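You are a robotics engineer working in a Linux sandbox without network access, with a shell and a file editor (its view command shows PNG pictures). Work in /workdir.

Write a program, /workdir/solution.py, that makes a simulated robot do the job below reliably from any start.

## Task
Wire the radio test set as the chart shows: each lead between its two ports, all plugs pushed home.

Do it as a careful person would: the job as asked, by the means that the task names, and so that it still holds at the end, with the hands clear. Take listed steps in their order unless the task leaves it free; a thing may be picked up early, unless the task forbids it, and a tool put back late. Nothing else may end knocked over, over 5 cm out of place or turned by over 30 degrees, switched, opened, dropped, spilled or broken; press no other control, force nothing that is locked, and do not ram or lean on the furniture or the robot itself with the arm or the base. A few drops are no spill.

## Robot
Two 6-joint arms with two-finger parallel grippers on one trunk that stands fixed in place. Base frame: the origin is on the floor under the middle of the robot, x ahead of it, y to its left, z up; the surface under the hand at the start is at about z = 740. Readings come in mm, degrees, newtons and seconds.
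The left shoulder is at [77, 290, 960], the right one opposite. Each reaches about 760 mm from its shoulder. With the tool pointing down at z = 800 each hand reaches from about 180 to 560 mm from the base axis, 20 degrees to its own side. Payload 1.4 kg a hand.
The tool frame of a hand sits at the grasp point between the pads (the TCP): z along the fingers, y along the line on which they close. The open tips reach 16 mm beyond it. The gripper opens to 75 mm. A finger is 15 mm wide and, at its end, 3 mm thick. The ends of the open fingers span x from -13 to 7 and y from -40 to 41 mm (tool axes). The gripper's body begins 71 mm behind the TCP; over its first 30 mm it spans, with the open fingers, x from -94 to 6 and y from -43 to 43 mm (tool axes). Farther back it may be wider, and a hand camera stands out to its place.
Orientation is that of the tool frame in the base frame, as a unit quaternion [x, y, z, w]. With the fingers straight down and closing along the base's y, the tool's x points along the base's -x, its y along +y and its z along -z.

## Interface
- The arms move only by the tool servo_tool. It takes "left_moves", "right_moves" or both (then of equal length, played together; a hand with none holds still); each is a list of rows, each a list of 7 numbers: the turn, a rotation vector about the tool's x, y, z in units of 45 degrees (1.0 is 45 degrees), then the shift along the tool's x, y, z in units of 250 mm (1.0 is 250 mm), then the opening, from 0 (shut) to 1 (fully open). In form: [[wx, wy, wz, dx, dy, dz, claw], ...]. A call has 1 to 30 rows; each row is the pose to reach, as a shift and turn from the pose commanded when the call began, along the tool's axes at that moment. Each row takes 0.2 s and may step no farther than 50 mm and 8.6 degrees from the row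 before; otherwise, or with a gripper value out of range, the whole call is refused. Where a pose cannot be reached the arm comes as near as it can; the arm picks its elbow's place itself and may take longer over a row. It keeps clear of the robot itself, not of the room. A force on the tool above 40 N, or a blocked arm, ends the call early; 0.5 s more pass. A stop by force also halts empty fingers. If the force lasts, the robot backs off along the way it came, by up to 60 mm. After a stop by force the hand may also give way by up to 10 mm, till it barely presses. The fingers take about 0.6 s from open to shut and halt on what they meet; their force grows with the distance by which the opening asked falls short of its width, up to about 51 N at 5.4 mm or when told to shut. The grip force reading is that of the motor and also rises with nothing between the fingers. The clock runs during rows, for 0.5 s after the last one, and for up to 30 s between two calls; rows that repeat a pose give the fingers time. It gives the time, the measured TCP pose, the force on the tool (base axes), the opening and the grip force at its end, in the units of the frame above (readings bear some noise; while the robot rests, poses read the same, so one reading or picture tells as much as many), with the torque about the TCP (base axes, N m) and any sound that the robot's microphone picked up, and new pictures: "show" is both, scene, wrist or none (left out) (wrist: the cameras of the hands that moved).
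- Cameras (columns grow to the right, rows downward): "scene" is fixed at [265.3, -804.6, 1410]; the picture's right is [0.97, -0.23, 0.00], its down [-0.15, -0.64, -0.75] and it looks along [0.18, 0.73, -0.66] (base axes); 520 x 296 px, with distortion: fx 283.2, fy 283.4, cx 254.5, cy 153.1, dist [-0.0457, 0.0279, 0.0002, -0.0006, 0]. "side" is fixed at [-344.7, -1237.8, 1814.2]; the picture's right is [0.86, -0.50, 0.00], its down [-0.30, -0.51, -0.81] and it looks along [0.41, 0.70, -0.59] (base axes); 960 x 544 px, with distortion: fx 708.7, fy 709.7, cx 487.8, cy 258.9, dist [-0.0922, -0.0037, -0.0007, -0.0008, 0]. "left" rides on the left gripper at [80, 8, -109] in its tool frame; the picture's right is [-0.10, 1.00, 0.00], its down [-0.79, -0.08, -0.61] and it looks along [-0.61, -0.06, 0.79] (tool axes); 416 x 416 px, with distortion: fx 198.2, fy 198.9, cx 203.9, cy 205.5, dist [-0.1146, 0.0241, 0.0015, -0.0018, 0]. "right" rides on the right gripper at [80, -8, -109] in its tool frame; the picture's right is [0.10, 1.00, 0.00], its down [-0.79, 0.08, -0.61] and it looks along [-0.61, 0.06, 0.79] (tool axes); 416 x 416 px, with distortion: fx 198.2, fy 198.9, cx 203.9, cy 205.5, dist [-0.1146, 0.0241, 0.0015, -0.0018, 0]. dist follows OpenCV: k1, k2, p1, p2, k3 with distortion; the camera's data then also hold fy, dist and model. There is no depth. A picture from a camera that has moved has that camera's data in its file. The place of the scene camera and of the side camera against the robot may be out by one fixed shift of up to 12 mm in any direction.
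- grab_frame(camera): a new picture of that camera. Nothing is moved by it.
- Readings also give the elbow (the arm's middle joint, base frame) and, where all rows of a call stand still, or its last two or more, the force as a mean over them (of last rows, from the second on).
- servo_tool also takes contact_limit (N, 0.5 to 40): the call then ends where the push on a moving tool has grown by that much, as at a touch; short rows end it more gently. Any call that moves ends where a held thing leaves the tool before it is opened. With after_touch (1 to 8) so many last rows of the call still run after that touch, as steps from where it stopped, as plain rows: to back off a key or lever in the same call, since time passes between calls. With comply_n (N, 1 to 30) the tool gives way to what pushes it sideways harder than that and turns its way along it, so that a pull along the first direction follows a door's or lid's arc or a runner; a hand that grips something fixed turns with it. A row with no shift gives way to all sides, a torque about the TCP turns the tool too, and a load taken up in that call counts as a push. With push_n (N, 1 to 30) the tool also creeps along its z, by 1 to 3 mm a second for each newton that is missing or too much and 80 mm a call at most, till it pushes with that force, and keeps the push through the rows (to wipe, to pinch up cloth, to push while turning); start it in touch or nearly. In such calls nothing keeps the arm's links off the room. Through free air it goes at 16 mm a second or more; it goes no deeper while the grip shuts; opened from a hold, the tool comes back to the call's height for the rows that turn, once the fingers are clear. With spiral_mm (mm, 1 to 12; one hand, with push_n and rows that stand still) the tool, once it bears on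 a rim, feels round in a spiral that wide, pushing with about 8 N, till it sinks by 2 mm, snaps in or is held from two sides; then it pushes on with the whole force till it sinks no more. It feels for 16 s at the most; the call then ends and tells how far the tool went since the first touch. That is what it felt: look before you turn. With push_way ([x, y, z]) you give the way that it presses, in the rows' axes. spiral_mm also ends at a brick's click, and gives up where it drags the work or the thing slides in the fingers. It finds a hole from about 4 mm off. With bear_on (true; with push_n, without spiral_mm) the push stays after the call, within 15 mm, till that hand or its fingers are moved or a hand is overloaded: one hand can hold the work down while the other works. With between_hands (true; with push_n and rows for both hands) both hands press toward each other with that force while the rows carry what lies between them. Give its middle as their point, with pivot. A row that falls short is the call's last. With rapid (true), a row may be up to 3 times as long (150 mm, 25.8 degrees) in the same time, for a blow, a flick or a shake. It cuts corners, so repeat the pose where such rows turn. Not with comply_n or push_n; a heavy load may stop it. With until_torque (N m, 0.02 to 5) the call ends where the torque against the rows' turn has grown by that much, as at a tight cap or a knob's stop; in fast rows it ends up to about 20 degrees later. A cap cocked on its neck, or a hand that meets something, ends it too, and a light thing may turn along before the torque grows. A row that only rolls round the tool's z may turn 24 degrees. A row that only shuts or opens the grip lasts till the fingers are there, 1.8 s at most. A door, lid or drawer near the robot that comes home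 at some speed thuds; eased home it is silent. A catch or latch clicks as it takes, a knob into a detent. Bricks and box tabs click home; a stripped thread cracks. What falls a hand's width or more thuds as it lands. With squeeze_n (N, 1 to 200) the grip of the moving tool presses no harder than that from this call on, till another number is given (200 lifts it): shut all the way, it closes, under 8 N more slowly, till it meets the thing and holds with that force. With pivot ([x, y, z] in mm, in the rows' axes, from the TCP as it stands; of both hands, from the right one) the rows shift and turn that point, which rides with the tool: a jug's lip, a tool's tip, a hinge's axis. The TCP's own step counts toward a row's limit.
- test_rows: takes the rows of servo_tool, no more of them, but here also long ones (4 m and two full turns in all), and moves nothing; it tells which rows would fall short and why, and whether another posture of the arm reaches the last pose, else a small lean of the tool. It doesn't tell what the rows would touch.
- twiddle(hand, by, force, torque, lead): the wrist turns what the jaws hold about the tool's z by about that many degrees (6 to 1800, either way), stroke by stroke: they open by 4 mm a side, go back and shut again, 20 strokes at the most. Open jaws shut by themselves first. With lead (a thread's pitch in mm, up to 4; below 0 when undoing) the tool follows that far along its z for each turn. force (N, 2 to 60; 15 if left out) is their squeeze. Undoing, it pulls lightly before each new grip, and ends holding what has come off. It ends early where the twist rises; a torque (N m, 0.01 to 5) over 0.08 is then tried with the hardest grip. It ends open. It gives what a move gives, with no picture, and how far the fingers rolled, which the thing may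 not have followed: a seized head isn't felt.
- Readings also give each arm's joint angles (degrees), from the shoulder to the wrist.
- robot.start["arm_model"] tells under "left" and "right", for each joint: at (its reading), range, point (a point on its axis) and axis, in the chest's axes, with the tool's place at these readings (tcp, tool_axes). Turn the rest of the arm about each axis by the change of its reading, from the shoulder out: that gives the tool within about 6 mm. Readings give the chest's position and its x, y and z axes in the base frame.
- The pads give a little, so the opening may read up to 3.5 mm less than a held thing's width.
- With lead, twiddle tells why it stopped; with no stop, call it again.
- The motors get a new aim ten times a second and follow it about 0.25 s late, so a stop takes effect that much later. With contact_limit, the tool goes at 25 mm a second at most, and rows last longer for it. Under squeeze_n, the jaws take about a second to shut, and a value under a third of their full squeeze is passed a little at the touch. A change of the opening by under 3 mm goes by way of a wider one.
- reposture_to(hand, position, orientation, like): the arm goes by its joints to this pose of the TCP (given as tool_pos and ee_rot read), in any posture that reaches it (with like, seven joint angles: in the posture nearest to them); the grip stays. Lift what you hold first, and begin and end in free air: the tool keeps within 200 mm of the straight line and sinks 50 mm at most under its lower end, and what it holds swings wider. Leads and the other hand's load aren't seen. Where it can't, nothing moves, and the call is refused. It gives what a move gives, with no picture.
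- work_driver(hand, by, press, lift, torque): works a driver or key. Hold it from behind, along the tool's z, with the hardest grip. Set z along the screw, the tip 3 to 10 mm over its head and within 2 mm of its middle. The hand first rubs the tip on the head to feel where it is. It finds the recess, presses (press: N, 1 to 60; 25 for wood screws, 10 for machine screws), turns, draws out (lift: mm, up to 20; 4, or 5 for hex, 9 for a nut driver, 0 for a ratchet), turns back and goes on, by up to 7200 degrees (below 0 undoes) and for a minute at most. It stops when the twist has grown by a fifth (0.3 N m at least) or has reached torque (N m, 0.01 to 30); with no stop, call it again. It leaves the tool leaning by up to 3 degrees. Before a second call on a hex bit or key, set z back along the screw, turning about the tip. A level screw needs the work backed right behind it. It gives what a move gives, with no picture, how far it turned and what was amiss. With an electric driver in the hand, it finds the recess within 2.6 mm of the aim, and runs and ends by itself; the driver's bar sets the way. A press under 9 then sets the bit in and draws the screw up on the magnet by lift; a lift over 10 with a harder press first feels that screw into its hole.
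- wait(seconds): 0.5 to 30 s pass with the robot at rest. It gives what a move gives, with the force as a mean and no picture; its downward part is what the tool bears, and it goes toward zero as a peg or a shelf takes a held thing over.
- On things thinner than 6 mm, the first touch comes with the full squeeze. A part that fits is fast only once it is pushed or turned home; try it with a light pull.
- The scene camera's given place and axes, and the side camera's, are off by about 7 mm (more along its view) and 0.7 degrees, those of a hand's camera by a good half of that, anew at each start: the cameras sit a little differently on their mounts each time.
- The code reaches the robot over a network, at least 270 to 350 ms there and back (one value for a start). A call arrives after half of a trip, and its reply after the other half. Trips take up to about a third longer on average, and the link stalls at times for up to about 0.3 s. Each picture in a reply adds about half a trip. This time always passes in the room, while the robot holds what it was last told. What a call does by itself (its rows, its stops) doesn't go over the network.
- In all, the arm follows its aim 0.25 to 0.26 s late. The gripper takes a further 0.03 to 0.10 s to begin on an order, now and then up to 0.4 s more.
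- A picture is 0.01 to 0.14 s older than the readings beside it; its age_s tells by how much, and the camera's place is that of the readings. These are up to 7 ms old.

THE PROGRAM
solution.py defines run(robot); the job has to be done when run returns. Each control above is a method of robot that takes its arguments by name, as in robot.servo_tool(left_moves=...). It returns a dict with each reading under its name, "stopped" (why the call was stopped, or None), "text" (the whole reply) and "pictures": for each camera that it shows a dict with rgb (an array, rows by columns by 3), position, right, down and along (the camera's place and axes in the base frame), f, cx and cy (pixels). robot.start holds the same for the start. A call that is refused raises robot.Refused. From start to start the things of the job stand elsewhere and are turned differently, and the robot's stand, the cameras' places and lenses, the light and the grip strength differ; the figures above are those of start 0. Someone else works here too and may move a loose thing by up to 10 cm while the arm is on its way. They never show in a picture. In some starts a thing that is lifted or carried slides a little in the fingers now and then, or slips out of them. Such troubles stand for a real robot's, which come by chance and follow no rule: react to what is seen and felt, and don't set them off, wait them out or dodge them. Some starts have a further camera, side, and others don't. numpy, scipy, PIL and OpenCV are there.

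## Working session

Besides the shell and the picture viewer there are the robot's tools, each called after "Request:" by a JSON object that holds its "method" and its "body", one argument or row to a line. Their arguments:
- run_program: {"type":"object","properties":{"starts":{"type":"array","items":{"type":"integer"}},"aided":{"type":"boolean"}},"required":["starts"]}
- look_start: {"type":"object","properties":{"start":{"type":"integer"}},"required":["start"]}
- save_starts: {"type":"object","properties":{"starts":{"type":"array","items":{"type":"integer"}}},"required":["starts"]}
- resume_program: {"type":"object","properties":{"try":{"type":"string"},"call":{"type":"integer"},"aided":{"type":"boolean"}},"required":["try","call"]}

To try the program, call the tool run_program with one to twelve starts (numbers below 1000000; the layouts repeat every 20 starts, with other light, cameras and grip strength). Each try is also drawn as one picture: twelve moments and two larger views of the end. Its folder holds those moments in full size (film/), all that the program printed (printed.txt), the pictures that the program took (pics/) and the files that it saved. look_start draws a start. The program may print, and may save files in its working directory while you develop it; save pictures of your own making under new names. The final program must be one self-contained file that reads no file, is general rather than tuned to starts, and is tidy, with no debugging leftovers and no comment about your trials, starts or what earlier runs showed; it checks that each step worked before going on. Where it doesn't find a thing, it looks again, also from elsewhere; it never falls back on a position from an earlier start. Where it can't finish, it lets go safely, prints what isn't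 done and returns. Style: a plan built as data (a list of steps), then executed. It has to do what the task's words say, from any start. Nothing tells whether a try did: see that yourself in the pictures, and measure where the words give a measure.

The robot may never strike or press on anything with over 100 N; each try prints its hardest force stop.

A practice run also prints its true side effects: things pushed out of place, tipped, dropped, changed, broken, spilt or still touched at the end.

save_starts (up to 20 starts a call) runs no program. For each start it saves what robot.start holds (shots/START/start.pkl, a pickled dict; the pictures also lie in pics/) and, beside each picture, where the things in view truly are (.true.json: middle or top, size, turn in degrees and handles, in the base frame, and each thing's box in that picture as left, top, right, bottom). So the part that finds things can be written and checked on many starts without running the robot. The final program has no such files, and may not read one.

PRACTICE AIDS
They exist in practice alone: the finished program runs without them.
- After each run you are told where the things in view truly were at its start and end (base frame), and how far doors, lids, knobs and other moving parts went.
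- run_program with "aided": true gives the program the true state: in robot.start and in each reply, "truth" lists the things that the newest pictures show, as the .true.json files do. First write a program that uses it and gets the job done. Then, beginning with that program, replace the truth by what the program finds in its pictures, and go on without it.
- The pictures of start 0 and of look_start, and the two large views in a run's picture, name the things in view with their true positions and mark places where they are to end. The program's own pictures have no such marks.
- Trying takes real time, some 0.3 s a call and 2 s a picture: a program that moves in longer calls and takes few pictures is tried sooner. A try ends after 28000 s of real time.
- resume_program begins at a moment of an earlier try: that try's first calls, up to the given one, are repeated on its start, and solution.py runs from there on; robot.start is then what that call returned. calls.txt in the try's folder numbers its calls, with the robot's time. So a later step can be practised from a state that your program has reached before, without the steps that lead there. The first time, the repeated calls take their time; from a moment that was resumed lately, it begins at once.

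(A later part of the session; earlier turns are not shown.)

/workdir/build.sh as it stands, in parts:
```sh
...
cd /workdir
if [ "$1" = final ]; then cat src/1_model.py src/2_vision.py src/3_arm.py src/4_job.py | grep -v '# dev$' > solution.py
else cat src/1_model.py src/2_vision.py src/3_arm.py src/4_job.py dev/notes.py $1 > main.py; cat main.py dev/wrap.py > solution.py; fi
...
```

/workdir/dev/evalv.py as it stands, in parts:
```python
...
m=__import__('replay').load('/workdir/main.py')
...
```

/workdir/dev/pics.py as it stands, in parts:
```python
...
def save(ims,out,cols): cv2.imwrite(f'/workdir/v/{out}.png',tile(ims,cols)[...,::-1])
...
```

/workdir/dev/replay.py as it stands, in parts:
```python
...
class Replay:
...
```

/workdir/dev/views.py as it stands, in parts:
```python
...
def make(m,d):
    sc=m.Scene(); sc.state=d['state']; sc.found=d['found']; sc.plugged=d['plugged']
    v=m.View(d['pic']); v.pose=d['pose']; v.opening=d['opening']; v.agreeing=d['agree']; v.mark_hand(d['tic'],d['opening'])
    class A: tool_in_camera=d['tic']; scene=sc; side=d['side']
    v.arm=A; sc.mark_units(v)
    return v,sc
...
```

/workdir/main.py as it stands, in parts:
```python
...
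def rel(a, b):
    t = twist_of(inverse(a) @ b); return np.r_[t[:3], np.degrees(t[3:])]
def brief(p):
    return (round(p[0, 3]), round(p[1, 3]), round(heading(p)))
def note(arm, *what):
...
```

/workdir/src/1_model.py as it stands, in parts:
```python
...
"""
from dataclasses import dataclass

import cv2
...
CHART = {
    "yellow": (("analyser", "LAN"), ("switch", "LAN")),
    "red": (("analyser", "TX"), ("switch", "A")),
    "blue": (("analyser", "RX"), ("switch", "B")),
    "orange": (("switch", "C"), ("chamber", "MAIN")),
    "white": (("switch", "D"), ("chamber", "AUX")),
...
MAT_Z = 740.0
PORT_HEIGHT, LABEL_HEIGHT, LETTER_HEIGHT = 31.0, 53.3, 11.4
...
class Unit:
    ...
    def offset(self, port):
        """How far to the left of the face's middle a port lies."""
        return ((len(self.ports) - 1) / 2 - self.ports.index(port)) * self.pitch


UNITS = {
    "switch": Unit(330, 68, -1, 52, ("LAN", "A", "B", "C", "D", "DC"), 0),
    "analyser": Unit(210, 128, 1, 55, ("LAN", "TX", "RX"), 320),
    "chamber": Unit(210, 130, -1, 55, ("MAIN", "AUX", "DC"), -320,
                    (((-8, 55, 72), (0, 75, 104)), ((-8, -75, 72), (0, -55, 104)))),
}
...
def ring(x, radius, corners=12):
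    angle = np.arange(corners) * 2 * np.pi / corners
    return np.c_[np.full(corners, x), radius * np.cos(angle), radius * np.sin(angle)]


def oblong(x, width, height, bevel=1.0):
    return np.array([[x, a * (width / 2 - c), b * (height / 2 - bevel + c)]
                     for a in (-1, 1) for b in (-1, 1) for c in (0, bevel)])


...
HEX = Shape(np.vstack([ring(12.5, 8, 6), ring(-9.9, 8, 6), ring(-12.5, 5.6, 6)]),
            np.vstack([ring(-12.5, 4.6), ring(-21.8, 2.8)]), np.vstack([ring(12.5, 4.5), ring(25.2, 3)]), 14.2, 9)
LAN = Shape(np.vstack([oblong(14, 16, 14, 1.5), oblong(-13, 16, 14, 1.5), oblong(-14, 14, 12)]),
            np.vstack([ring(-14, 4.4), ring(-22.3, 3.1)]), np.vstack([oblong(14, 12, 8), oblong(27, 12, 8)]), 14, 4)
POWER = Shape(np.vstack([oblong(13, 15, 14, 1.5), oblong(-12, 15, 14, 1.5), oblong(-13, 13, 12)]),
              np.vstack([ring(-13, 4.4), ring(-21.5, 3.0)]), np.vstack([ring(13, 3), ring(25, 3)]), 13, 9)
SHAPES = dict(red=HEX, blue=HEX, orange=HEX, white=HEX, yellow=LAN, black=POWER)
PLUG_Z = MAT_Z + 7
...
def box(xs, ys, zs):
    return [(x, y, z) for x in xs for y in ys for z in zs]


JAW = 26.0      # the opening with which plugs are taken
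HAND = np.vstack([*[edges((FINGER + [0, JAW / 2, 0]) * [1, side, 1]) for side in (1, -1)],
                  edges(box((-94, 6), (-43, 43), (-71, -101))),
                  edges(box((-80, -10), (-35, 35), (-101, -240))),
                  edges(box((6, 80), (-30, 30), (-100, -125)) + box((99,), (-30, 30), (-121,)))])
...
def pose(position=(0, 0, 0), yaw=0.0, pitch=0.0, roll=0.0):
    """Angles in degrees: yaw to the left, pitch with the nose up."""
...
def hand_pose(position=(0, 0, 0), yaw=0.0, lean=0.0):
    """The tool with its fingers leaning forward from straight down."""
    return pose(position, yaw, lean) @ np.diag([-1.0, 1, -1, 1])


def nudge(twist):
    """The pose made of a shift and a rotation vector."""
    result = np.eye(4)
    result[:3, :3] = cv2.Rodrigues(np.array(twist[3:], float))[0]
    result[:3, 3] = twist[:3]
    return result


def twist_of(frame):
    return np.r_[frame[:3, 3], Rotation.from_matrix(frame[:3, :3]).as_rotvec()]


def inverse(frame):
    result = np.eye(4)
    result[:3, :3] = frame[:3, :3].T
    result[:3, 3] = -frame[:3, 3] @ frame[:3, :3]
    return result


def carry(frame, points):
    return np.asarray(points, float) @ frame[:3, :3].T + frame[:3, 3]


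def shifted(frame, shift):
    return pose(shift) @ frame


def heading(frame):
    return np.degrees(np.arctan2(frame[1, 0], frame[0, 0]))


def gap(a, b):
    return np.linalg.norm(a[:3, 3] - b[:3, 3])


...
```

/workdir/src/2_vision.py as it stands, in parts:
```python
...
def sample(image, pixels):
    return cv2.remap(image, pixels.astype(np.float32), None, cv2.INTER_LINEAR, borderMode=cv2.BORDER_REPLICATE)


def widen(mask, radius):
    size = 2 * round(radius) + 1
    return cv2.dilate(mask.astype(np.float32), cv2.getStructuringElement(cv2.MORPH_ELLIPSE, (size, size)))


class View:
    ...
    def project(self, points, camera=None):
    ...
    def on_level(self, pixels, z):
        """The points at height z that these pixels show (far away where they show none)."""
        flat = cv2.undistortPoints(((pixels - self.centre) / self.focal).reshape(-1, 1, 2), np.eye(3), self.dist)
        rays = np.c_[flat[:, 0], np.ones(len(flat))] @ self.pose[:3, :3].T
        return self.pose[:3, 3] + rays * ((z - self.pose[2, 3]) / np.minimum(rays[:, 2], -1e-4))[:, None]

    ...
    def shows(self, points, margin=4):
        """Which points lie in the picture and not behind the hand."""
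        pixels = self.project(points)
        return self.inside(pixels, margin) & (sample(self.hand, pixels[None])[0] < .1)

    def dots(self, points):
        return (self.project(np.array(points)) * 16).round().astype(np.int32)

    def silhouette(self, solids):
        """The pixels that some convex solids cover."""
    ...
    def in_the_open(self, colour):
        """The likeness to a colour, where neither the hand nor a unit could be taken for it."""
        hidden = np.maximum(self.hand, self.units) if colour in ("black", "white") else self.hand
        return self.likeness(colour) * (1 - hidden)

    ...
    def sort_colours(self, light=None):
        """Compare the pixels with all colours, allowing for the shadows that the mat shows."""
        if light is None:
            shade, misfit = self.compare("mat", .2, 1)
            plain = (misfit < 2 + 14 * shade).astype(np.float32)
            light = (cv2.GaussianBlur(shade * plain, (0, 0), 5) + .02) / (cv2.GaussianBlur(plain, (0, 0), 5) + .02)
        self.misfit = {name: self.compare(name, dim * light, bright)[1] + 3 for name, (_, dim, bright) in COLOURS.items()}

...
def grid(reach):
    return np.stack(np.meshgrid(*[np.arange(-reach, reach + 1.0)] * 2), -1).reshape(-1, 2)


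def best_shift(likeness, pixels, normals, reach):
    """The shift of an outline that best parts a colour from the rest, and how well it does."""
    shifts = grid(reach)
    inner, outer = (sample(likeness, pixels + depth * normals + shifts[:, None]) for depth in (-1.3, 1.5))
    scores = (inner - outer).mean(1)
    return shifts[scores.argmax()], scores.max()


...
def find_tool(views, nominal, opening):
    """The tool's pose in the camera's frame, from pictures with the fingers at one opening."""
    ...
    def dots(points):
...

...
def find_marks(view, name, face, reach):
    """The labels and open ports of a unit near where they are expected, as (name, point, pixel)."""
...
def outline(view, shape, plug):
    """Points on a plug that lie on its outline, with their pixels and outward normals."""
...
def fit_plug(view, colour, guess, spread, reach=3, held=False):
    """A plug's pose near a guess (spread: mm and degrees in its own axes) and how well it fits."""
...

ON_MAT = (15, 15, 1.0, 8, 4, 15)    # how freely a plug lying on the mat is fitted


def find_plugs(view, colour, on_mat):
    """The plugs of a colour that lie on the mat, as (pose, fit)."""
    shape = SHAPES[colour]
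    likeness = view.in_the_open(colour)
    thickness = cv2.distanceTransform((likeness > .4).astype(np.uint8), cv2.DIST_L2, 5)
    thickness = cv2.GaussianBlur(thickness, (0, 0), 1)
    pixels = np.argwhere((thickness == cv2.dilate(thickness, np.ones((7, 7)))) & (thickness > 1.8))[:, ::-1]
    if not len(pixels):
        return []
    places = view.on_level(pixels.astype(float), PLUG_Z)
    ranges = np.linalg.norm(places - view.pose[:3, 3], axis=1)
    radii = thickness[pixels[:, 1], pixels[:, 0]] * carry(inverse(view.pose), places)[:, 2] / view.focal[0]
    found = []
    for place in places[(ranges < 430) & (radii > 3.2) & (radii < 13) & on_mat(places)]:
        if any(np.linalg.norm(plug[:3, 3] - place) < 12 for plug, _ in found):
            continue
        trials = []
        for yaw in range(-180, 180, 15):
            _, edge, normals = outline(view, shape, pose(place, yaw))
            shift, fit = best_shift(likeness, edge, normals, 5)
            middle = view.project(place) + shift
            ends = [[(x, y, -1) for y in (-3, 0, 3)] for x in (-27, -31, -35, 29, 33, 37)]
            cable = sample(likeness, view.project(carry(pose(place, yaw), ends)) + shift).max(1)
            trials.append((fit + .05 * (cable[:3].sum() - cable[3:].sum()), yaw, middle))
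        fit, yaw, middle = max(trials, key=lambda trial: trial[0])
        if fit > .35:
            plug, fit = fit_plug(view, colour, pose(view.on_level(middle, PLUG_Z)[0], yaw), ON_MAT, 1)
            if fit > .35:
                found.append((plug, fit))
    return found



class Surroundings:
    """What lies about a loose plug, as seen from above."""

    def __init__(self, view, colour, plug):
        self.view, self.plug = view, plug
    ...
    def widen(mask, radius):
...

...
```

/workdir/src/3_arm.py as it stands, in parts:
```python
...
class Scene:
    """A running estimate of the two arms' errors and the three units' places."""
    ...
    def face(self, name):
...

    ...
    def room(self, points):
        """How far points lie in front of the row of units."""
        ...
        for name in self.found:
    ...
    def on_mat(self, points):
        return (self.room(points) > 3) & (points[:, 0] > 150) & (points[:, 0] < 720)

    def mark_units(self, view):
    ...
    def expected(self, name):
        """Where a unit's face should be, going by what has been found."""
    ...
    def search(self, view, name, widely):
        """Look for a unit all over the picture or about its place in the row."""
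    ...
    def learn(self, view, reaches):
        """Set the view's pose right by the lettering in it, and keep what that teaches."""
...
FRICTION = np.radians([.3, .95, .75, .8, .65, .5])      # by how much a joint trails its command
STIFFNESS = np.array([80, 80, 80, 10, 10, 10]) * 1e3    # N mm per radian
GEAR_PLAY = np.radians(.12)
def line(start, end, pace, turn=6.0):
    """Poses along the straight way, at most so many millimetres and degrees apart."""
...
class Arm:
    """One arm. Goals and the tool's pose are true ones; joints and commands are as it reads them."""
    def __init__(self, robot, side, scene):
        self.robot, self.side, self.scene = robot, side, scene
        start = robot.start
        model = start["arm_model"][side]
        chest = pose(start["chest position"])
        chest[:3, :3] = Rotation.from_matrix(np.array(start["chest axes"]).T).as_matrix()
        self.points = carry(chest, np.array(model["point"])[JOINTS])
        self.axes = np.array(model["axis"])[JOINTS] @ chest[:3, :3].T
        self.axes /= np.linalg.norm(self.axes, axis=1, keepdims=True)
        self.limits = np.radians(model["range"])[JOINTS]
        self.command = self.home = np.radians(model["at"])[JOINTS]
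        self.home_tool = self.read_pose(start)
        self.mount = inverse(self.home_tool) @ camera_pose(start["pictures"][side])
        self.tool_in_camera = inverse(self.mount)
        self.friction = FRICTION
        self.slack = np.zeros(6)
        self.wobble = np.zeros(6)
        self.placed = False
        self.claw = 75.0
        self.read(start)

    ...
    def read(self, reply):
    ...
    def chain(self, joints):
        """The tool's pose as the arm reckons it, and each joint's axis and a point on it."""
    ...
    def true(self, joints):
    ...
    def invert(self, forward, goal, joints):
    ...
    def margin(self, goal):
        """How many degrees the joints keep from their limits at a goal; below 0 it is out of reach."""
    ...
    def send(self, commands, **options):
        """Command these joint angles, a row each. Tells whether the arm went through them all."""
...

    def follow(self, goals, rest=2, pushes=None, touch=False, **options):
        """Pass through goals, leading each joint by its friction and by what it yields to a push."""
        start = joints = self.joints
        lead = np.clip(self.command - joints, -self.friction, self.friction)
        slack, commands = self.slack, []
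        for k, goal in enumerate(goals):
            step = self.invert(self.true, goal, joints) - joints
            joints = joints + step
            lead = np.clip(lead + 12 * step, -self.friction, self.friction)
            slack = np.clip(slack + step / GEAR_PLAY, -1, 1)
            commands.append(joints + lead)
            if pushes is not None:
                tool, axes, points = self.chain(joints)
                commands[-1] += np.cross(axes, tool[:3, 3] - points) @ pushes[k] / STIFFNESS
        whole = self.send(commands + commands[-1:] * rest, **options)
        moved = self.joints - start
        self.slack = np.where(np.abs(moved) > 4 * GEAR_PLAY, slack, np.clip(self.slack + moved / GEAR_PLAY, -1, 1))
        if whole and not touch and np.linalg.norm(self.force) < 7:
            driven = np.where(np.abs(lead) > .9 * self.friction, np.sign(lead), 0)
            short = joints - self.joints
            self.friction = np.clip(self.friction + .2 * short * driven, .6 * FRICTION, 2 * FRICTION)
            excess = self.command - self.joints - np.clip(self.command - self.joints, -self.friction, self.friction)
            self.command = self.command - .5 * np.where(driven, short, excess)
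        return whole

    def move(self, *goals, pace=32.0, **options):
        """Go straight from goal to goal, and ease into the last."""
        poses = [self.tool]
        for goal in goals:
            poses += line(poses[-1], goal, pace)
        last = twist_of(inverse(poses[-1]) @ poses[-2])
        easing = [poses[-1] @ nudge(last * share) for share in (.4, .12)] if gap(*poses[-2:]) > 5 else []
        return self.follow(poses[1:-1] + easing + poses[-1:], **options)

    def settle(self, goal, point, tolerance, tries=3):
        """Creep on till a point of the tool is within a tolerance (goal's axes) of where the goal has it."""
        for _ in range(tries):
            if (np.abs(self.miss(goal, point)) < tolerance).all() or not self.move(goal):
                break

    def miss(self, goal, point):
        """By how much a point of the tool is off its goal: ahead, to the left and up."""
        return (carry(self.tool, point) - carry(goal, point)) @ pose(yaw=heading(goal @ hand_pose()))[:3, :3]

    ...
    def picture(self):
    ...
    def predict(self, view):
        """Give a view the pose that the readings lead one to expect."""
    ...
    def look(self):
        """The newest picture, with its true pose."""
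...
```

```bash
cd /workdir && python - <<'EOF'
p='src/1_model.py'; s=open(p).read()
s=s.replace("from dataclasses import dataclass\n","from collections import Counter\nfrom dataclasses import dataclass\nfrom itertools import combinations, permutations, product\n")
s=s.replace("ring(25.2, 3)]), 14.2, 9)","ring(25.2, 3)]), 16.7, 9)")
s=s.replace("oblong(27, 12, 8)]), 14, 4)","oblong(27, 12, 8)]), 14.5, 4)")
s=s.replace("ring(25, 3)]), 13, 9)","ring(25, 3)]), 14.4, 9)")
open(p,'w').write(s)

p='src/2_vision.py'; s=open(p).read()
s=s[:s.index("ON_MAT = (15")]+'''ON_MAT = (15, 15, 1.0, 8, 4, 15)    # how freely a plug lying on the mat is fitted


def trace_cable(view, likeness, shape, plug):
    """Frames along a plug's cable, 10 mm apart, as far as it is seen."""
    frames = [plug @ pose((shape.boot[:, 0].min(), 0, -1))]
    turns = np.arange(-40, 41, 5)
    for _ in range(6):
        ways = [frames[-1] @ pose(yaw=turn) for turn in turns]
        pixels = view.project(np.array([carry(way, [(-x, 0, -1) for x in (4, 7, 10, 13)]) for way in ways]))
        scores = sample(likeness, pixels).mean(1) - np.abs(turns) / 400
        if scores.max() < .3:
            break
        frames.append(ways[scores.argmax()] @ pose((-10, 0, -1 if len(frames) < 4 else 0)))
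    return frames


def find_plugs(view, colour, on_mat):
    """The plugs of a colour that lie on the mat, as (pose, fit)."""
    shape, likeness, mat = SHAPES[colour], view.in_the_open(colour), view.likeness("mat")
    thickness = cv2.distanceTransform((likeness > .4).astype(np.uint8), cv2.DIST_L2, 5)
    thickness = cv2.GaussianBlur(thickness, (0, 0), 1)
    pixels = np.argwhere((thickness == cv2.dilate(thickness, np.ones((7, 7)))) & (thickness > 1.8))[:, ::-1]
    if not len(pixels):
        return []
    places = view.on_level(pixels.astype(float), PLUG_Z)
    ranges = np.linalg.norm(places - view.pose[:3, 3], axis=1)
    radii = thickness[pixels[:, 1], pixels[:, 0]] * carry(inverse(view.pose), places)[:, 2] / view.focal[0]
    found = []
    for place in places[(ranges < 430) & (radii > 3.2) & (radii < 13) & on_mat(places)]:
        ground = sample(mat, view.project(place + ring(0, 28, 24)[:, ::-1])[None]).mean()
        if ground < .2 or any(np.linalg.norm(plug[:3, 3] - place) < 12 for plug, _ in found):
            continue
        trials = []
        for yaw in range(-180, 180, 15):
            _, edge, normals = outline(view, shape, pose(place, yaw))
            shift, fit = best_shift(likeness, edge, normals, 5)
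            trials.append((fit, yaw, view.project(place) + shift))
        best = max(trials, key=lambda trial: trial[0])
        if best[0] < .3:
            continue
        reverse = max((trial for trial in trials if np.cos(np.radians(trial[1] - best[1])) < -.8), key=lambda t: t[0])
        ways = [fit_plug(view, colour, pose(view.on_level(middle, PLUG_Z)[0], yaw), ON_MAT, 1)
                for _, yaw, middle in (best, reverse)]
        plug, fit = max(ways, key=lambda way: way[1] + .04 * len(trace_cable(view, likeness, shape, way[0])))
        if fit > .33 and all(gap(plug, other) > 12 for other, _ in found):
            found.append((plug, fit))
    return found


class Surroundings:
    """What lies about a loose plug, as seen from above, with the leads that hang from ports."""

    def __init__(self, view, colour, plug, strung=()):
        self.view, self.plug = view, plug
        shape, own = SHAPES[colour], view.in_the_open(colour)
        scale = view.focal[0] / carry(inverse(view.pose), plug[:3, 3])[2]
        self.cable = trace_cable(view, own, shape, plug)
        body = view.silhouette([carry(plug, solid) for solid in (shape.body, shape.boot)])
        lead = np.maximum(body, view.silhouette([carry(plug, shape.nose)]))
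        spine = view.dots([plug[:3, 3], *[frame[:3, 3] for frame in self.cable]])
        cv2.polylines(lead, [spine], False, 1.0, max(1, round(4.5 * scale)), shift=4)
        leads = {other: widen(cv2.erode(view.in_the_open(other), np.ones((2, 2))) > .65, 1)
                 for other in CHART if other != colour}
        self.leads = {other: mask * (1 - widen(body, 1) * (other == "black")) for other, mask in leads.items()}
        things = (view.likeness("mat") < .35) * (1 - np.max([widen(lead, 1), view.hand, view.units], axis=0))
        things = cv2.morphologyEx(things, cv2.MORPH_OPEN, np.ones((2, 2)))
        self.low = np.max([things, *self.leads.values()], axis=0)
        self.foreign = self.low * (1 - widen(own > .5, 1))
        thick = cv2.distanceTransform(things.astype(np.uint8), cv2.DIST_L2, 5) > 5.5 * scale
        across = np.max(list(self.leads.values()), axis=0) * cv2.erode(body, np.ones((5, 5)))
        self.tall = self.low * np.maximum(widen(thick, 8 * scale), widen(across, 20 * scale))
        self.hanging = np.max([0 * things, *[self.leads[other] for other in strung if other != colour]], axis=0)

    def area(self, things, frame, back, front, width, *heights):
        """How many square millimetres of a rectangle are taken by things, on average over some heights."""
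        xs, ys = np.meshgrid(np.arange(back, front + .1, 1.5), np.linspace(-width / 2, width / 2, int(width / 1.5)))
        flat = carry(frame, np.stack([xs, ys, 0 * xs], -1).reshape(-1, 3))
        points = np.vstack([flat * [1, 1, 0] + [0, 0, MAT_Z + height] for height in heights])
        return 2.25 * sample(things, self.view.project(points)[None]).sum() / len(heights)

    def unseen(self, frame):
        """The share of a plug's place that the picture doesn't show."""
        return 1 - self.view.shows(carry(frame, box((-30, 0, 25), (-18, 0, 18), (0,)))).mean()
'''
open(p,'w').write(s)

p='src/3_arm.py'; s=open(p).read()
s=s.replace('''        self.friction = FRICTION
''','''        self.friction = FRICTION
        self.bias = self.usual_bias = np.zeros(6)   # by how much the joints rest beside their commands
''')
old=s[s.index("    def follow(self"):s.index("    def move(self")]
new='''    def follow(self, goals, rest=2, pushes=None, touch=False, **options):
        """Pass through goals, leading each joint by its friction and by what it yields to a push."""
        path = [self.joints]
        for goal in goals:
            path.append(self.invert(self.true, goal, path[-1]))
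        far = np.abs(path[-1] - path[0]).max() > .15
        if far:
            self.bias = self.usual_bias
        lead = before = np.clip(self.command - self.joints - self.bias, -self.friction, self.friction)
        slack, commands = self.slack, []
        for k, (joints, step) in enumerate(zip(path[1:], np.diff(path, axis=0))):
            lead = np.clip(lead + 12 * step, -self.friction, self.friction)
            slack = np.clip(slack + step / GEAR_PLAY, -1, 1)
            commands.append(joints + self.bias + lead)
            if pushes is not None:
                tool, axes, points = self.chain(joints)
                commands[-1] += np.cross(axes, tool[:3, 3] - points) @ pushes[k] / STIFFNESS
        whole = self.send(commands + commands[-1:] * rest, **options)
        moved = self.joints - path[0]
        self.slack = np.where(np.abs(moved) > 4 * GEAR_PLAY, slack, np.clip(self.slack + moved / GEAR_PLAY, -1, 1))
        if whole and rest > 1 and not touch and np.abs(path[-1] - self.joints).max() < .035:
            self.learn_friction(path[-1] - self.joints, lead, far | (lead * before < 0))
        return whole

    def learn_friction(self, short, lead, turned):
        """Learn from how far the joints fell short at the end of a free move."""
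        driven = np.where(np.abs(lead) > .9 * self.friction, np.sign(lead), 0)
        lag = short * driven * turned
        self.friction = np.clip(self.friction + np.where(lag > 0, .1, .18) * lag, .5 * FRICTION, 2 * FRICTION)
        trail = self.command - self.joints - self.bias
        self.bias = self.bias + trail - np.where(driven, driven * self.friction, np.clip(trail, -self.friction, self.friction))
        self.usual_bias = .85 * self.usual_bias + .15 * self.bias

'''
s=s.replace(old,new)
old=s[s.index("    def settle(self"):s.index("    def miss(self")]
new='''    def creep(self, goal, point, pace=5.0, **options):
        """Bring a point of the tool to its goal near by, sparing joints that would have to turn back."""
        wanted = self.invert(self.true, goal, self.joints) - self.joints
        tool, axes, points = self.chain(self.joints)
        effect = np.c_[np.cross(axes, carry(tool, point) - points), 50 * axes].T
        trail = (self.command - self.joints - self.bias) / self.friction
        plans = []
        for moving in product((0, 1), repeat=6):
            step = np.linalg.lstsq(effect * moving, effect @ wanted, rcond=None)[0]
            doubt = np.where(np.sign(step) * trail > .9, .08, .45) * self.friction * moving
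            plans.append((np.sum((effect @ (step - wanted)) ** 2) + np.sum((effect * doubt) ** 2), step))
        step = min(plans, key=lambda plan: plan[0])[1]
        count = int(np.linalg.norm(effect @ step) / pace) + 1
        return self.follow([self.true(self.joints + step * (k + 1) / count) for k in range(count)], **options)

    def settle(self, goal, point, tolerance, pace=5.0):
        """Creep on till a point of the tool is within a tolerance (ahead, to the left, up) of its goal."""
        for _ in range(4):
            if (np.abs(self.miss(goal, point)) < tolerance).all() or not self.creep(goal, point, pace):
                break

'''
s=s.replace(old,new)
s=s.replace('''        return (self.room(points) > 3) & (points[:, 0] > 150) & (points[:, 0] < 720)
''','''        x, y, _ = carry(inverse(self.expected("switch")), points).T
        return (self.room(points) > 3) & (points[:, 0] > 150) & (x < 70) & (np.abs(y) < 650)
''')
open(p,'w').write(s)
EOF
cat > src/4_job.py <<'EOF'
# ------------------------------------------------------------------ ways to take a plug

WORK_LEAN = 48.0    # with this lean the camera clears the mat and the fingers clear a unit's face
WORK = hand_pose((-14, 0, 9.6), 0, WORK_LEAN)   # the hand on a plug that it is to plug in
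FINGERTIP = (0, 0, 16)
FINGER_SIDE = np.array([(x, 0, z) for z in range(16, -36, -1) for x in np.linspace(-6 - .75 * (16 - z), 6, 12)])
SAG = (8, 28)       # the heights between which a lead hangs from its ports
SPRING = 48.0       # by so many degrees at most a cable turns its plug back when that is let go


@dataclass(frozen=True)
class Grip:
    name: tuple
    spot: np.ndarray    # the place taken, in the plug's frame
    hand: np.ndarray    # the hand's pose in the plug's frame
    width: float        # of what it takes
    span: tuple         # from where to where about the spot the fingers would catch a hanging lead
    cost: float

    @property
    def final(self):
        return self.name == ("work",)


def grips(around):
    """The ways to take a plug, each with a cost for its awkwardness and for what is in the fingers' way."""
    to_plug = inverse(around.plug)
    spots = [(f"body {x}", pose((x, 0, 0)), 16, abs(x)) for x in (0, 7, -7)] + [("boot", pose((-18, 0, 0)), 7, 30)]
    for k, frame in enumerate(around.cable[1:]):
        frame = to_plug @ frame
        spots.append((f"cable {k}", pose((*frame[:2, 3], 0), heading(frame)), 4.5, 40 + 6 * k))
    ways = [(("work",), pose((-2, 0, 0)), WORK_LEAN, 16, 0, 0)]
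    ways += [((name, lean, turn, rise), frame @ pose(yaw=turn), lean, width, rise,
              45 + cost + abs(lean - 15) / 3 + turn / 9 + 5 * rise)
             for name, frame, width, cost in spots for lean in (4, 18, 33, 48) for turn in (0, 180)
             for rise in ((0, 3.5) if width == 16 and lean < 20 else (0,))]
    found = []
    for name, spot, lean, width, rise, cost in ways:
        hand = hand_pose(lean=lean) @ pose((0, 0, -16))
        xs, _, zs = carry(hand, FINGER_SIDE).T
        low, tall, span = ((xs[zs < zs.min() + top].min() - 3, xs[zs < zs.min() + top].max() + 3) for top in (4, 16, 28))
        if name == ("work",):
            span = (-16, 32)    # a lead over the nose would be carried along
        frame = around.plug @ spot
        cost += 3 * (around.area(around.low, frame, *low, width + 18, 3) * (.1 if rise else 1)
                     + around.area(around.tall, frame, *tall, width + 20, 12)
                     + around.area(around.hanging, frame, *span, width + 24, *SAG))
        hand = shifted(spot @ hand, (0, 0, MAT_Z + 1.4 + rise - PLUG_Z - zs.min()))
        found.append(Grip(name, spot, hand, width, span, cost))
    return found


def level(plug):
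    return pose((*plug[:2, 3], PLUG_Z), heading(plug))


def wrapped(angle):
    return (angle + 180) % 360 - 180


def hover(hand):
    return shifted(hand @ pose((0, 0, -8)), (0, 0, 30))


# ------------------------------------------------------------------ the work

IN_REACH = 8.0      # degrees that the joints must keep from their limits
AIMS = ((0, 5), (0, 6), (2.2, 6), (-2.2, 6))    # where to feel for a port: to its left and above it
PUSHES = (15, 21)   # newtons
GRASPS = 7          # for one plug, before the others get their turn
ROUNDS = 5


class Job:
    """The steps of the work. Each tells whether it went well."""

    def __init__(self, robot):
        self.scene = Scene()
        self.arms = {side: Arm(robot, side, self.scene) for side in ("left", "right")}
        self.parked = set()
        self.loose = {colour: [] for colour in CHART}   # where loose plugs were last seen
        self.crowding = Counter()   # how much the second lead lies in the way of the first one's plugs

    # -- getting about

    def clearance(self, hand):
        return self.scene.clearance(carry(hand, HAND))

    def can_go(self, arm, hand, clearance=8.0):
        """Whether a hand keeps clear of the units and the robot's stand there, and gets there."""
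        points = carry(hand, HAND)
        return arm.placed and self.scene.clearance(points) > clearance and \
            not ((points[:, 0] < 172) & (points[:, 2] < 900)).any() and arm.margin(hand) > IN_REACH

    def arms_for(self, y):
        """The arms, the nearer first; the one at work is preferred."""
        return sorted(self.arms.values(), key=lambda arm: abs(arm.points[0, 1] - y) + 120 * (arm.side in self.parked))

    def arms_at(self, colour, port):
        """The arms that can plug into a port."""
        seat = self.seat(colour, port)
        return [arm for arm in self.arms_for(seat[1, 3]) if arm.placed and
                all(arm.margin(seat @ pose((x, 0, 0), 0, tilt) @ WORK) > IN_REACH + 6 for x, tilt in ((8, 0), (-30, 9)))]

    def seat(self, colour, port):
        return self.scene.port(port) @ pose((-SHAPES[colour].shoulder, 0, 0))

    def travel(self, arm, goal, **options):
        """Move the empty hand, over the units if need be and with the other arm out of the way."""
        for other in self.arms:
            if other != arm.side:
                self.park(other)
        self.parked.discard(arm.side)
        return arm.move(*self.route(arm.tool, goal), **options)

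    def route(self, start, goal):
        needed = min(12, self.clearance(start) - 1, self.clearance(goal) - 1)
        for lift in (None, 0, 30, 70, 120):
            way = [start, goal]
            if lift is not None:
                z = max(start[2, 3], goal[2, 3]) + lift
                way[1:1] = [shifted(end, (-.3 * (z - end[2, 3]), 0, z - end[2, 3])) for end in way if z > end[2, 3]]
            if all(self.clearance(hand) > needed for a, b in zip(way, way[1:]) for hand in line(a, b, 12)):
                break
        return way[1:]

    def park(self, side):
        arm = self.arms[side]
        rest = hand_pose((310, np.sign(arm.points[0, 1]) * 470, 960), 0, 10)
        for _ in range(2):
            if side not in self.parked:
                arm.move(*self.route(arm.tool, rest), rest=0)
                if gap(arm.tool, rest) < 60:
                    self.parked.add(side)
        return side in self.parked

    def look_down(self, spot, heights=(825, 890)):
        """A view from above of a spot on the mat, or None if no hand gets there."""
        for back, lean in ((5, 5), (45, 15), (-45, 0), (100, 30)):
            for z in heights:
                hand = hand_pose((spot[0] - back, spot[1], z + lean), 0, lean)
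                for arm in self.arms_for(spot[1]):
                    if self.can_go(arm, hand):
                        arm.claw = JAW
                        self.travel(arm, hand, show="wrist")
                        return arm.look()
        return None

    # -- finding things

    def survey(self, side):
        """Find the units, and from them and its own fingers where this hand truly is."""
        arm, scene, out = self.arms[side], self.scene, 1 if side == "left" else -1
        wanted = {"switch", "analyser" if out > 0 else "chamber"}
        views = []
        for x, y, z, yaw in ((370, 170, 850, 0), (370, 350, 850, -15), (370, 10, 850, 10),
                             (350, 90, 880, 0), (380, 260, 830, -25), (350, 430, 880, 0), (350, -60, 880, 0)):
            if len(views) >= 3 and arm.placed and wanted <= set(scene.found):
                break
            self.travel(arm, hand_pose((x, out * y - 20, z), out * yaw, 40), rest=3, show="wrist")
            views.append(arm.picture())
            if len(views) == 3:
                arm.tool_in_camera = find_tool(views, arm.tool_in_camera, arm.opening)
            for view in views if len(views) >= 3 else []:
                if view.hand is None or len(view.agreeing) < 2:
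                    arm.predict(view)
                    for name in UNITS:
                        if not arm.placed or name not in scene.found:
                            scene.search(view, name, not scene.found)
                    if arm.placed:
                        scene.learn(view, (7, 4))
        note(arm, "survey", side, [len(view.agreeing) for view in views], scene.found, scene.state[-9:])  # dev
        return arm.placed and wanted <= set(scene.found)

    def take_stock(self):
        """Note the loose plugs, and which leads lie in the way of which."""
        for y in (-320, -100, 100, 320):
            view = self.look_down(carry(self.scene.face("switch"), (-115, y, 0)), (875, 830))
            for colour in CHART if view else ():
                for plug in self.sightings(view, colour, .55):
                    if len(self.loose[colour]) < 2 and all(gap(plug, other) > 25 for other in self.loose[colour]):
                        self.loose[colour].append(plug)
                        around = Surroundings(view, colour, plug)
                        for other, mask in around.leads.items():
                            self.crowding[colour, other] += min(around.area(mask, plug, -15, 10, 36, 3) / 40, 1)
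        note(None, "stock", {c: [brief(p) for p in self.loose[c]] for c in CHART}, {k: round(v, 1) for k, v in self.crowding.items() if v > .1})  # dev
        return all(len(plugs) == 2 for plugs in self.loose.values())

    def sightings(self, view, colour, least):
        """The loose plugs of a lead in a view, the surest first."""
        seats = [self.seat(colour, port) for port in CHART[colour] if port in self.scene.plugged]
        found = sorted(find_plugs(view, colour, self.scene.on_mat), key=lambda each: -each[1])
        view.fits = [round(float(fit), 2) for _, fit in found]  # dev
        return [level(plug) for plug, fit in found if fit > least and
                all(gap(plug, seat) < 470 and np.linalg.norm(view.project(plug[:3, 3]) - view.project(seat[:3, 3])) > 10
                    for seat in seats)][:2 - len(seats)]

    def pick_out(self, colour, port):
        """Of a lead's loose plugs, the one that goes to this port without crossing the cable."""
        outer = max if port == CHART[colour][0] else min
        return outer(self.loose[colour], key=lambda plug: plug[1, 3], default=None)

    def locate(self, colour, port):
        """Find the plug for a port and what lies about it, searching the mat if it is not where it was."""
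        seats = [self.seat(colour, end)[:3, 3] for end in CHART[colour] if end in self.scene.plugged]
        middle = np.mean([self.scene.port(end)[:3, 3] for end in CHART[colour]], axis=0) - (100, 0, 0)
        spots = [carry(self.scene.face("switch"), (x, y, 0)) for x in (-70, -190) for y in range(-480, 481, 160)]
        spots = sorted((spot for spot in spots if all(np.linalg.norm(spot - seat) < 430 for seat in seats)),
                       key=lambda spot: np.linalg.norm(spot - middle))
        strung = [lead for lead, ends in CHART.items() if self.scene.plugged & set(ends)]
        for tries in range(len(spots) + 3):
            plug = self.pick_out(colour, port)
            if plug is None and not spots:
                break
            spot = spots.pop(0) if plug is None else plug[:3, 3]
            view = self.look_down(spot, (825, 890) if plug is not None else (875, 830))
            seen = self.sightings(view, colour, .45 if tries < 3 else .33) if view else []
            unseen = [old for old in self.loose[colour]
                      if np.linalg.norm(old[:2, 3] - spot[:2]) > 130 and all(gap(old, new) > 45 for new in seen)]
            self.loose[colour] = (seen + unseen)[:2 - len(seats)]
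            plug = self.pick_out(colour, port)
            view and note(view.arm, "locate", len(view.agreeing), view.fits, [brief(p) for p in self.loose[colour]])  # dev
            if any(plug is new for new in seen) and (np.linalg.norm(plug[:2, 3] - spot[:2]) < 50 or tries > 3):
                return Surroundings(view, colour, plug, strung)
        return None

    # -- taking a plug and laying it down

    def choose_grip(self, around, colour, port, penalty):
        """The best arm and grip, and the place to move the plug to if it can't be plugged in at once."""
        plugging = self.arms_at(colour, port)
        choices, places = [], None
        for grip in sorted(grips(around), key=lambda grip: grip.cost + penalty(grip)):
            cost, hand = grip.cost + penalty(grip), around.plug @ grip.hand
            if len(choices) >= 10 or any(choice[0] <= cost for choice in choices):
                break
            arm = next((arm for arm in (plugging if grip.final else self.arms_for(hand[1, 3]))
                        if self.can_go(arm, hand, 3) and self.can_go(arm, hover(hand), 3)), None)
            if arm and grip.final:
                choices.append((cost, arm, grip, None))
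            elif arm:
                places = places or self.clear_places(around, colour, port, plugging)
                ways = [(cost + more + self.hindrance(around, grip, place), place) for more, place in places]
                for total, place in sorted(ways, key=lambda way: way[0]):
                    if self.can_carry(arm, grip, around.plug, place):
                        choices.append((total, arm, grip, place))
                        break
        return min(choices, key=lambda choice: choice[0], default=None)

    def clear_places(self, around, colour, port, plugging):
        """Places near by, with their costs, where a plug would come to lie free and handy for plugging in."""
        plug, target = around.plug, self.scene.port(port)
        tether = [self.scene.port(end) for end in CHART[colour] if end in self.scene.plugged]
        anchor = carry(around.cable[-1], (10 * len(around.cable) - 80, 0, 0))
        turn = wrapped(heading(target) - heading(plug))
        places = []
        for shift, share in product(grid(6) * 18, (0, 1, 1.5) if abs(turn) > 25 else (0,)):
            place = pose(plug[:3, 3] + (*shift, 0), heading(plug) + np.clip(share * turn, -130, 130))
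            if self.scene.room(place[None, :3, 3])[0] < 55 or place[0, 3] < 290 or \
                    any(gap(place, end) > max(300, gap(plug, end)) for end in tether):
                continue
            pull = place[:2, 3] - anchor[:2]
            spring = wrapped(np.degrees(np.arctan2(pull[1], pull[0])) - heading(place))
            rest = place @ pose(yaw=np.clip(spring, -SPRING, SPRING))
            cost = around.area(around.foreign, rest, -25, 20, 46, 3) + around.area(around.hanging, rest, -26, 38, 52, *SAG)
            cost += 60 * around.unseen(rest) + .25 * np.linalg.norm(shift) + .05 * gap(place, target) + 4 * share
            cost += .4 * abs(wrapped(heading(rest) - heading(target))) + .5 * max(0, 70 - np.linalg.norm(pull))
            places.append((cost, place, rest))
        handy, others = [], []
        for cost, place, rest in sorted(places, key=lambda each: each[0])[:150]:
            if len(handy) < 30:
                ready = any(self.can_go(arm, rest @ WORK, 8) for arm in plugging)
                (handy if ready else others).append((cost + 200 * (not ready), place))
        return handy + others[:15]

    @staticmethod
    def hindrance(around, grip, place):
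        """How much the fingers would brush on the way to a place: they must not drag a hanging lead."""
        return sum(around.area(around.hanging, each @ grip.spot, *grip.span, grip.width + 18, *SAG)
                   + .1 * around.area(around.tall, each, -20, 25, 24, 12) for each in line(around.plug, place, 15, 40))

    def can_carry(self, arm, grip, plug, place):
        return self.can_go(arm, place @ grip.hand, 3) and all(
            self.scene.clearance(np.vstack([carry(each @ grip.hand, HAND), carry(each, (27, 0, 0))])) > 2
            for each in line(plug, place, 15, 20))

    def take(self, arm, colour, plug, grip):
        """Close the fingers on a plug. Gives its pose in the tool's frame, or None with the hand clear."""
        arm.claw = grip.width + 10
        self.travel(arm, hover(plug @ grip.hand), show="wrist")
        view = arm.look()
        seen, fit = fit_plug(view, colour, plug, (2, 8, 1.5, 8, 2, 3), 10)
        note(arm, "hover", len(view.agreeing), round(float(fit), 2), rel(plug, seen))  # dev
        if fit < .25:
            return None
        goal = (level(seen) if fit > .4 else plug) @ grip.hand
        arm.settle(shifted(goal, (0, 0, 15)), FINGERTIP, (3, 1.5, 4), 12)
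        for depth in (-.3, -1, -1.7):
            arm.creep(shifted(goal, (0, 0, depth)), FINGERTIP, touch=True)
            along, left, up = arm.miss(goal, FINGERTIP)
            note(arm, "down", np.r_[along, left, up])  # dev
            if (abs(along) < 3.5 and abs(left) < 3 and up < 1.2) or up > 6:
                break
        if up < 3:
            arm.grip(0)
            note(arm, "shut", arm.opening)  # dev
            if max(grip.width - 5, .8) < arm.opening < grip.width + .8:
                along, _, up = arm.miss(goal, FINGERTIP)
                return inverse(grip.hand) @ pose((-along, 0, -up))
        self.let_go(arm, grip.width + 10)
        return None

    def let_go(self, arm, opening=JAW):
        arm.grip(opening)
        arm.move(shifted(arm.tool @ pose((0, 0, -22)), (0, 0, 28)), pace=14, rest=0)

    def lay_down(self, arm, hand, lift, opening=JAW):
        """Carry what is held to where the hand has this pose, and leave it there."""
        arm.move(shifted(arm.tool, (0, 0, lift)), shifted(hand, (0, 0, 7)), shifted(hand, (0, 0, 1)), pace=10, touch=True)
        self.let_go(arm, opening)

    # -- plugging in

    @staticmethod
    def in_hand(view, colour, held):
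        """The plug's pose in the tool's frame as a picture shows it."""
        view.sort_colours(.4)
        roll = pose(roll=30 if SHAPES[colour] is HEX and view.opening < 13.4 else 0)
        guess = view.pose @ view.arm.tool_in_camera @ held
        plug, fit = fit_plug(view, colour, guess @ roll, (.5, .7, 2.5, 3, 1, 1), 5, True)
        swung, better = max((fit_plug(view, colour, guess @ pose(pitch=pitch) @ roll, (.5, .7, 1.5, 3, 4, 1), 3, True)
                             for pitch in (-12, 12, 24)), key=lambda each: each[1])
        note(view.arm, "in hand", round(float(fit), 2), rel(guess, plug)[[2, 4]], round(float(better), 2), rel(guess, swung)[[2, 4]], "pitch %.0f" % np.degrees(np.arcsin(guess[2, 0])))  # dev
        if better > max(fit + .03, .45) and abs(twist_of(inverse(guess @ roll) @ swung)[4]) > np.radians(8):
            plug, fit = swung, better
        _, _, up, _, pitch, _ = twist_of(inverse(guess) @ plug @ inverse(roll))
        return held @ nudge((0, 0, up, 0, pitch, 0)) if fit > .33 else held

    def plug_in(self, arm, colour, port, held):
        """Bring the held plug to its port, feel for the hole and push it home."""
        shape = SHAPES[colour]

        def goal(depth, left=0.0, up=0.0, tilt=shape.tilt):
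            """The hand's pose with the plug's tip so far inside the port."""
            return self.scene.port(port) @ pose((depth, left, up), 0, tilt) @ pose((-shape.tip, 0, 0)) @ inverse(held)

        def tip():
            return carry(inverse(self.scene.port(port)) @ arm.tool @ held, (shape.tip, 0, 0))

        back = np.clip(50 - self.scene.room(arm.tool[None, :3, 3])[0], 0, 15) + 15 * (tip()[0] > -35)
        lifted = shifted(arm.tool @ held @ pose((-back, 0, 0)) @ inverse(held), (0, 0, 12))
        high = shifted(lifted, (-back / 2, 0, max(0, MAT_Z + 64 - lifted[2, 3])))
        if not arm.move(lifted, high, *self.route(high, goal(-32, 0, 22)), goal(-14, 0, 5), pace=22, show="wrist"):
            if arm.opening < 9 or not arm.move(*self.route(arm.tool, goal(-14, 0, 5)), pace=12, show="wrist"):
                return False
        for left, up in AIMS:
            if arm.opening < 9:
                return False
            view = arm.look()
            held = self.in_hand(view, colour, held)
            note(arm, "standoff", view.agreeing.count(port[0]), tip())  # dev
            if self.clearance(goal(shape.tip - shape.shoulder, tilt=0)) < -2:
                return False
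            arm.settle(goal(-4, left, up), carry(held, (shape.tip, 0, 0)), (2.5, .7, 1.5), 4)
            note(arm, "ready", tip())  # dev
            # Pressed on the face above the port, the tip slides down with the soft wrist till the hole takes it.
            arm.follow([goal(depth, left, up) for depth in np.arange(-3, 7.6 + up, 1.5)], touch=True)
            depth, left, up = tip()
            note(arm, "probe", tip())  # dev
            if up > -4.5 and self.push_home(arm, lambda depth, tilt: goal(depth, left, up, tilt), shape, depth, shape.tilt):
                return True
            depth, left, up = tip()
            held = held @ pose((np.clip(.5 - depth, -2, 3), 0, 0))
            arm.move(goal(-6, left, up), goal(-14, 0, 5), pace=4, show="wrist")
        return False

    def push_home(self, arm, goal, shape, depth, tilt):
        """Level the plug under a light push, then push till it is heard to snap in."""
        way = (goal(0, -6) @ inverse(WORK))[:3, 0]
        home = shape.tip - shape.shoulder + 1
        rows = [(goal(depth + 1, tilt * share), 5) for share in (.75, .5, .25, 0)]
        for force in PUSHES:
            rows += [(goal(home, 0), force * share) for share in (.45, .65, .85, 1, 1, 1, 1, .7, .35, .1, 0)]
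            arm.follow([hand for hand, _ in rows], pushes=[way * push for _, push in rows], touch=True, rest=1)
            note(arm, "push", arm.heard, rel(goal(home, 0) @ inverse(WORK), arm.tool @ inverse(WORK)))  # dev
            if "snap" in arm.heard:
                return True
            if arm.opening < 9 or gap(arm.tool, goal(home, 0)) > 10:
                break
            rows = []
        return False

    def connect(self, colour, port):
        """Get one plug of a lead into its port, moving it clear of other things first if need be."""
        tried = Counter()
        for _ in range(GRASPS):
            around = self.locate(colour, port)
            choice = around and self.choose_grip(
                around, colour, port, lambda grip: 40 * tried[grip.name] + 25 * tried["moves"] * (not grip.final))
            if choice is None:
                return False
            cost, arm, grip, place = choice
            note(arm, "grip", arm.side, grip.name, round(grip.cost), round(cost), "work", round(grips(around)[0].cost), place is not None and brief(place))  # dev
            held = self.take(arm, colour, around.plug, grip)
            tried[grip.name] += held is None or not grip.final
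            if held is None:
                continue
            self.loose[colour] = [plug for plug in self.loose[colour] if plug is not around.plug]
            if grip.final and self.plug_in(arm, colour, port, held):
                self.scene.plugged.add(port)
                self.let_go(arm)
                return True
            if arm.opening < .8:
                place = level(arm.tool)
                self.let_go(arm)
            elif grip.final:
                place = level(self.scene.port(port) @ pose((-70, 0, 0)))
                self.lay_down(arm, place @ WORK, 0)
            else:
                tried["moves"] += 1
                self.lay_down(arm, place @ grip.hand, 7, grip.width + 10)
            self.loose[colour].append(place)
        return False

    # -- checking the work

    def seated(self, view, colour, port):
        """How far a view shows a plug to stand out beyond its seat, or None if it shows none there."""
        seat = self.seat(colour, port)
        guesses = [seat @ pose((-out, 0, 0), roll=roll) for out in (0, 5) for roll in (0, 30)]
        plug, fit = max((fit_plug(view, colour, guess, (5, .7, .7, 10, 2, 2), 4) for guess in guesses),
                        key=lambda each: each[1])
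        out, left, up = -carry(inverse(seat), plug[:3, 3])
        note(view.arm, "seat", colour, port, round(float(fit), 2), np.r_[out, left, up])  # dev
        return out if fit > .4 and abs(left) < 4 else None

    def open_port(self, view, port):
        name, label = port
        hole = (0, UNITS[name].offset(label), PORT_HEIGHT)
        return any(np.allclose(point, hole) for _, point, _ in find_marks(view, name, self.scene.face(name), 3))

    def inspect(self):
        """Look at each plug in its port. One that stands out is pushed in; one that is gone is to be done anew."""
        scene = self.scene
        popped, scene.popped = scene.popped, False
        due = {port: colour for colour, ports in CHART.items() for port in ports if port in scene.plugged}
        standing, gone = {}, []
        groups = [(name, unit.ports[k:k + 3]) for name, unit in UNITS.items() for k in range(0, len(unit.ports), 3)]
        for name, labels in sorted(groups, key=lambda group: scene.port((group[0], group[1][1]))[1, 3]):
            ports = [(name, label) for label in labels if (name, label) in due]
            for shift in ((-42, 0, 0), (-70, 45, 0), (-70, -45, 0)):
                view = ports and self.look_down(carry(scene.port((name, labels[1])), shift))
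                for port in list(ports) if view else ():
                    out = self.seated(view, due[port], port)
                    if self.open_port(view, port):
                        gone.append(port)
                    elif out is not None:
                        standing[port] = out
                    else:
                        continue
                    ports.remove(port)
            gone += ports if popped else []
        scene.plugged -= set(gone)
        unexplained = popped and not gone
        for port in sorted(standing, key=standing.get, reverse=True):
            if standing[port] > 3.5 or unexplained:
                unexplained &= not self.press(due[port], port, standing[port])
        return not gone

    def press(self, colour, port, out):
        """Take a plug where it sticks in its port and push. Tells whether it snapped in."""
        shape, seat, snapped = SHAPES[colour], self.seat(colour, port), False
        home = shape.tip - shape.shoulder
        for arm in self.arms_at(colour, port)[:1]:
            arm.claw = JAW
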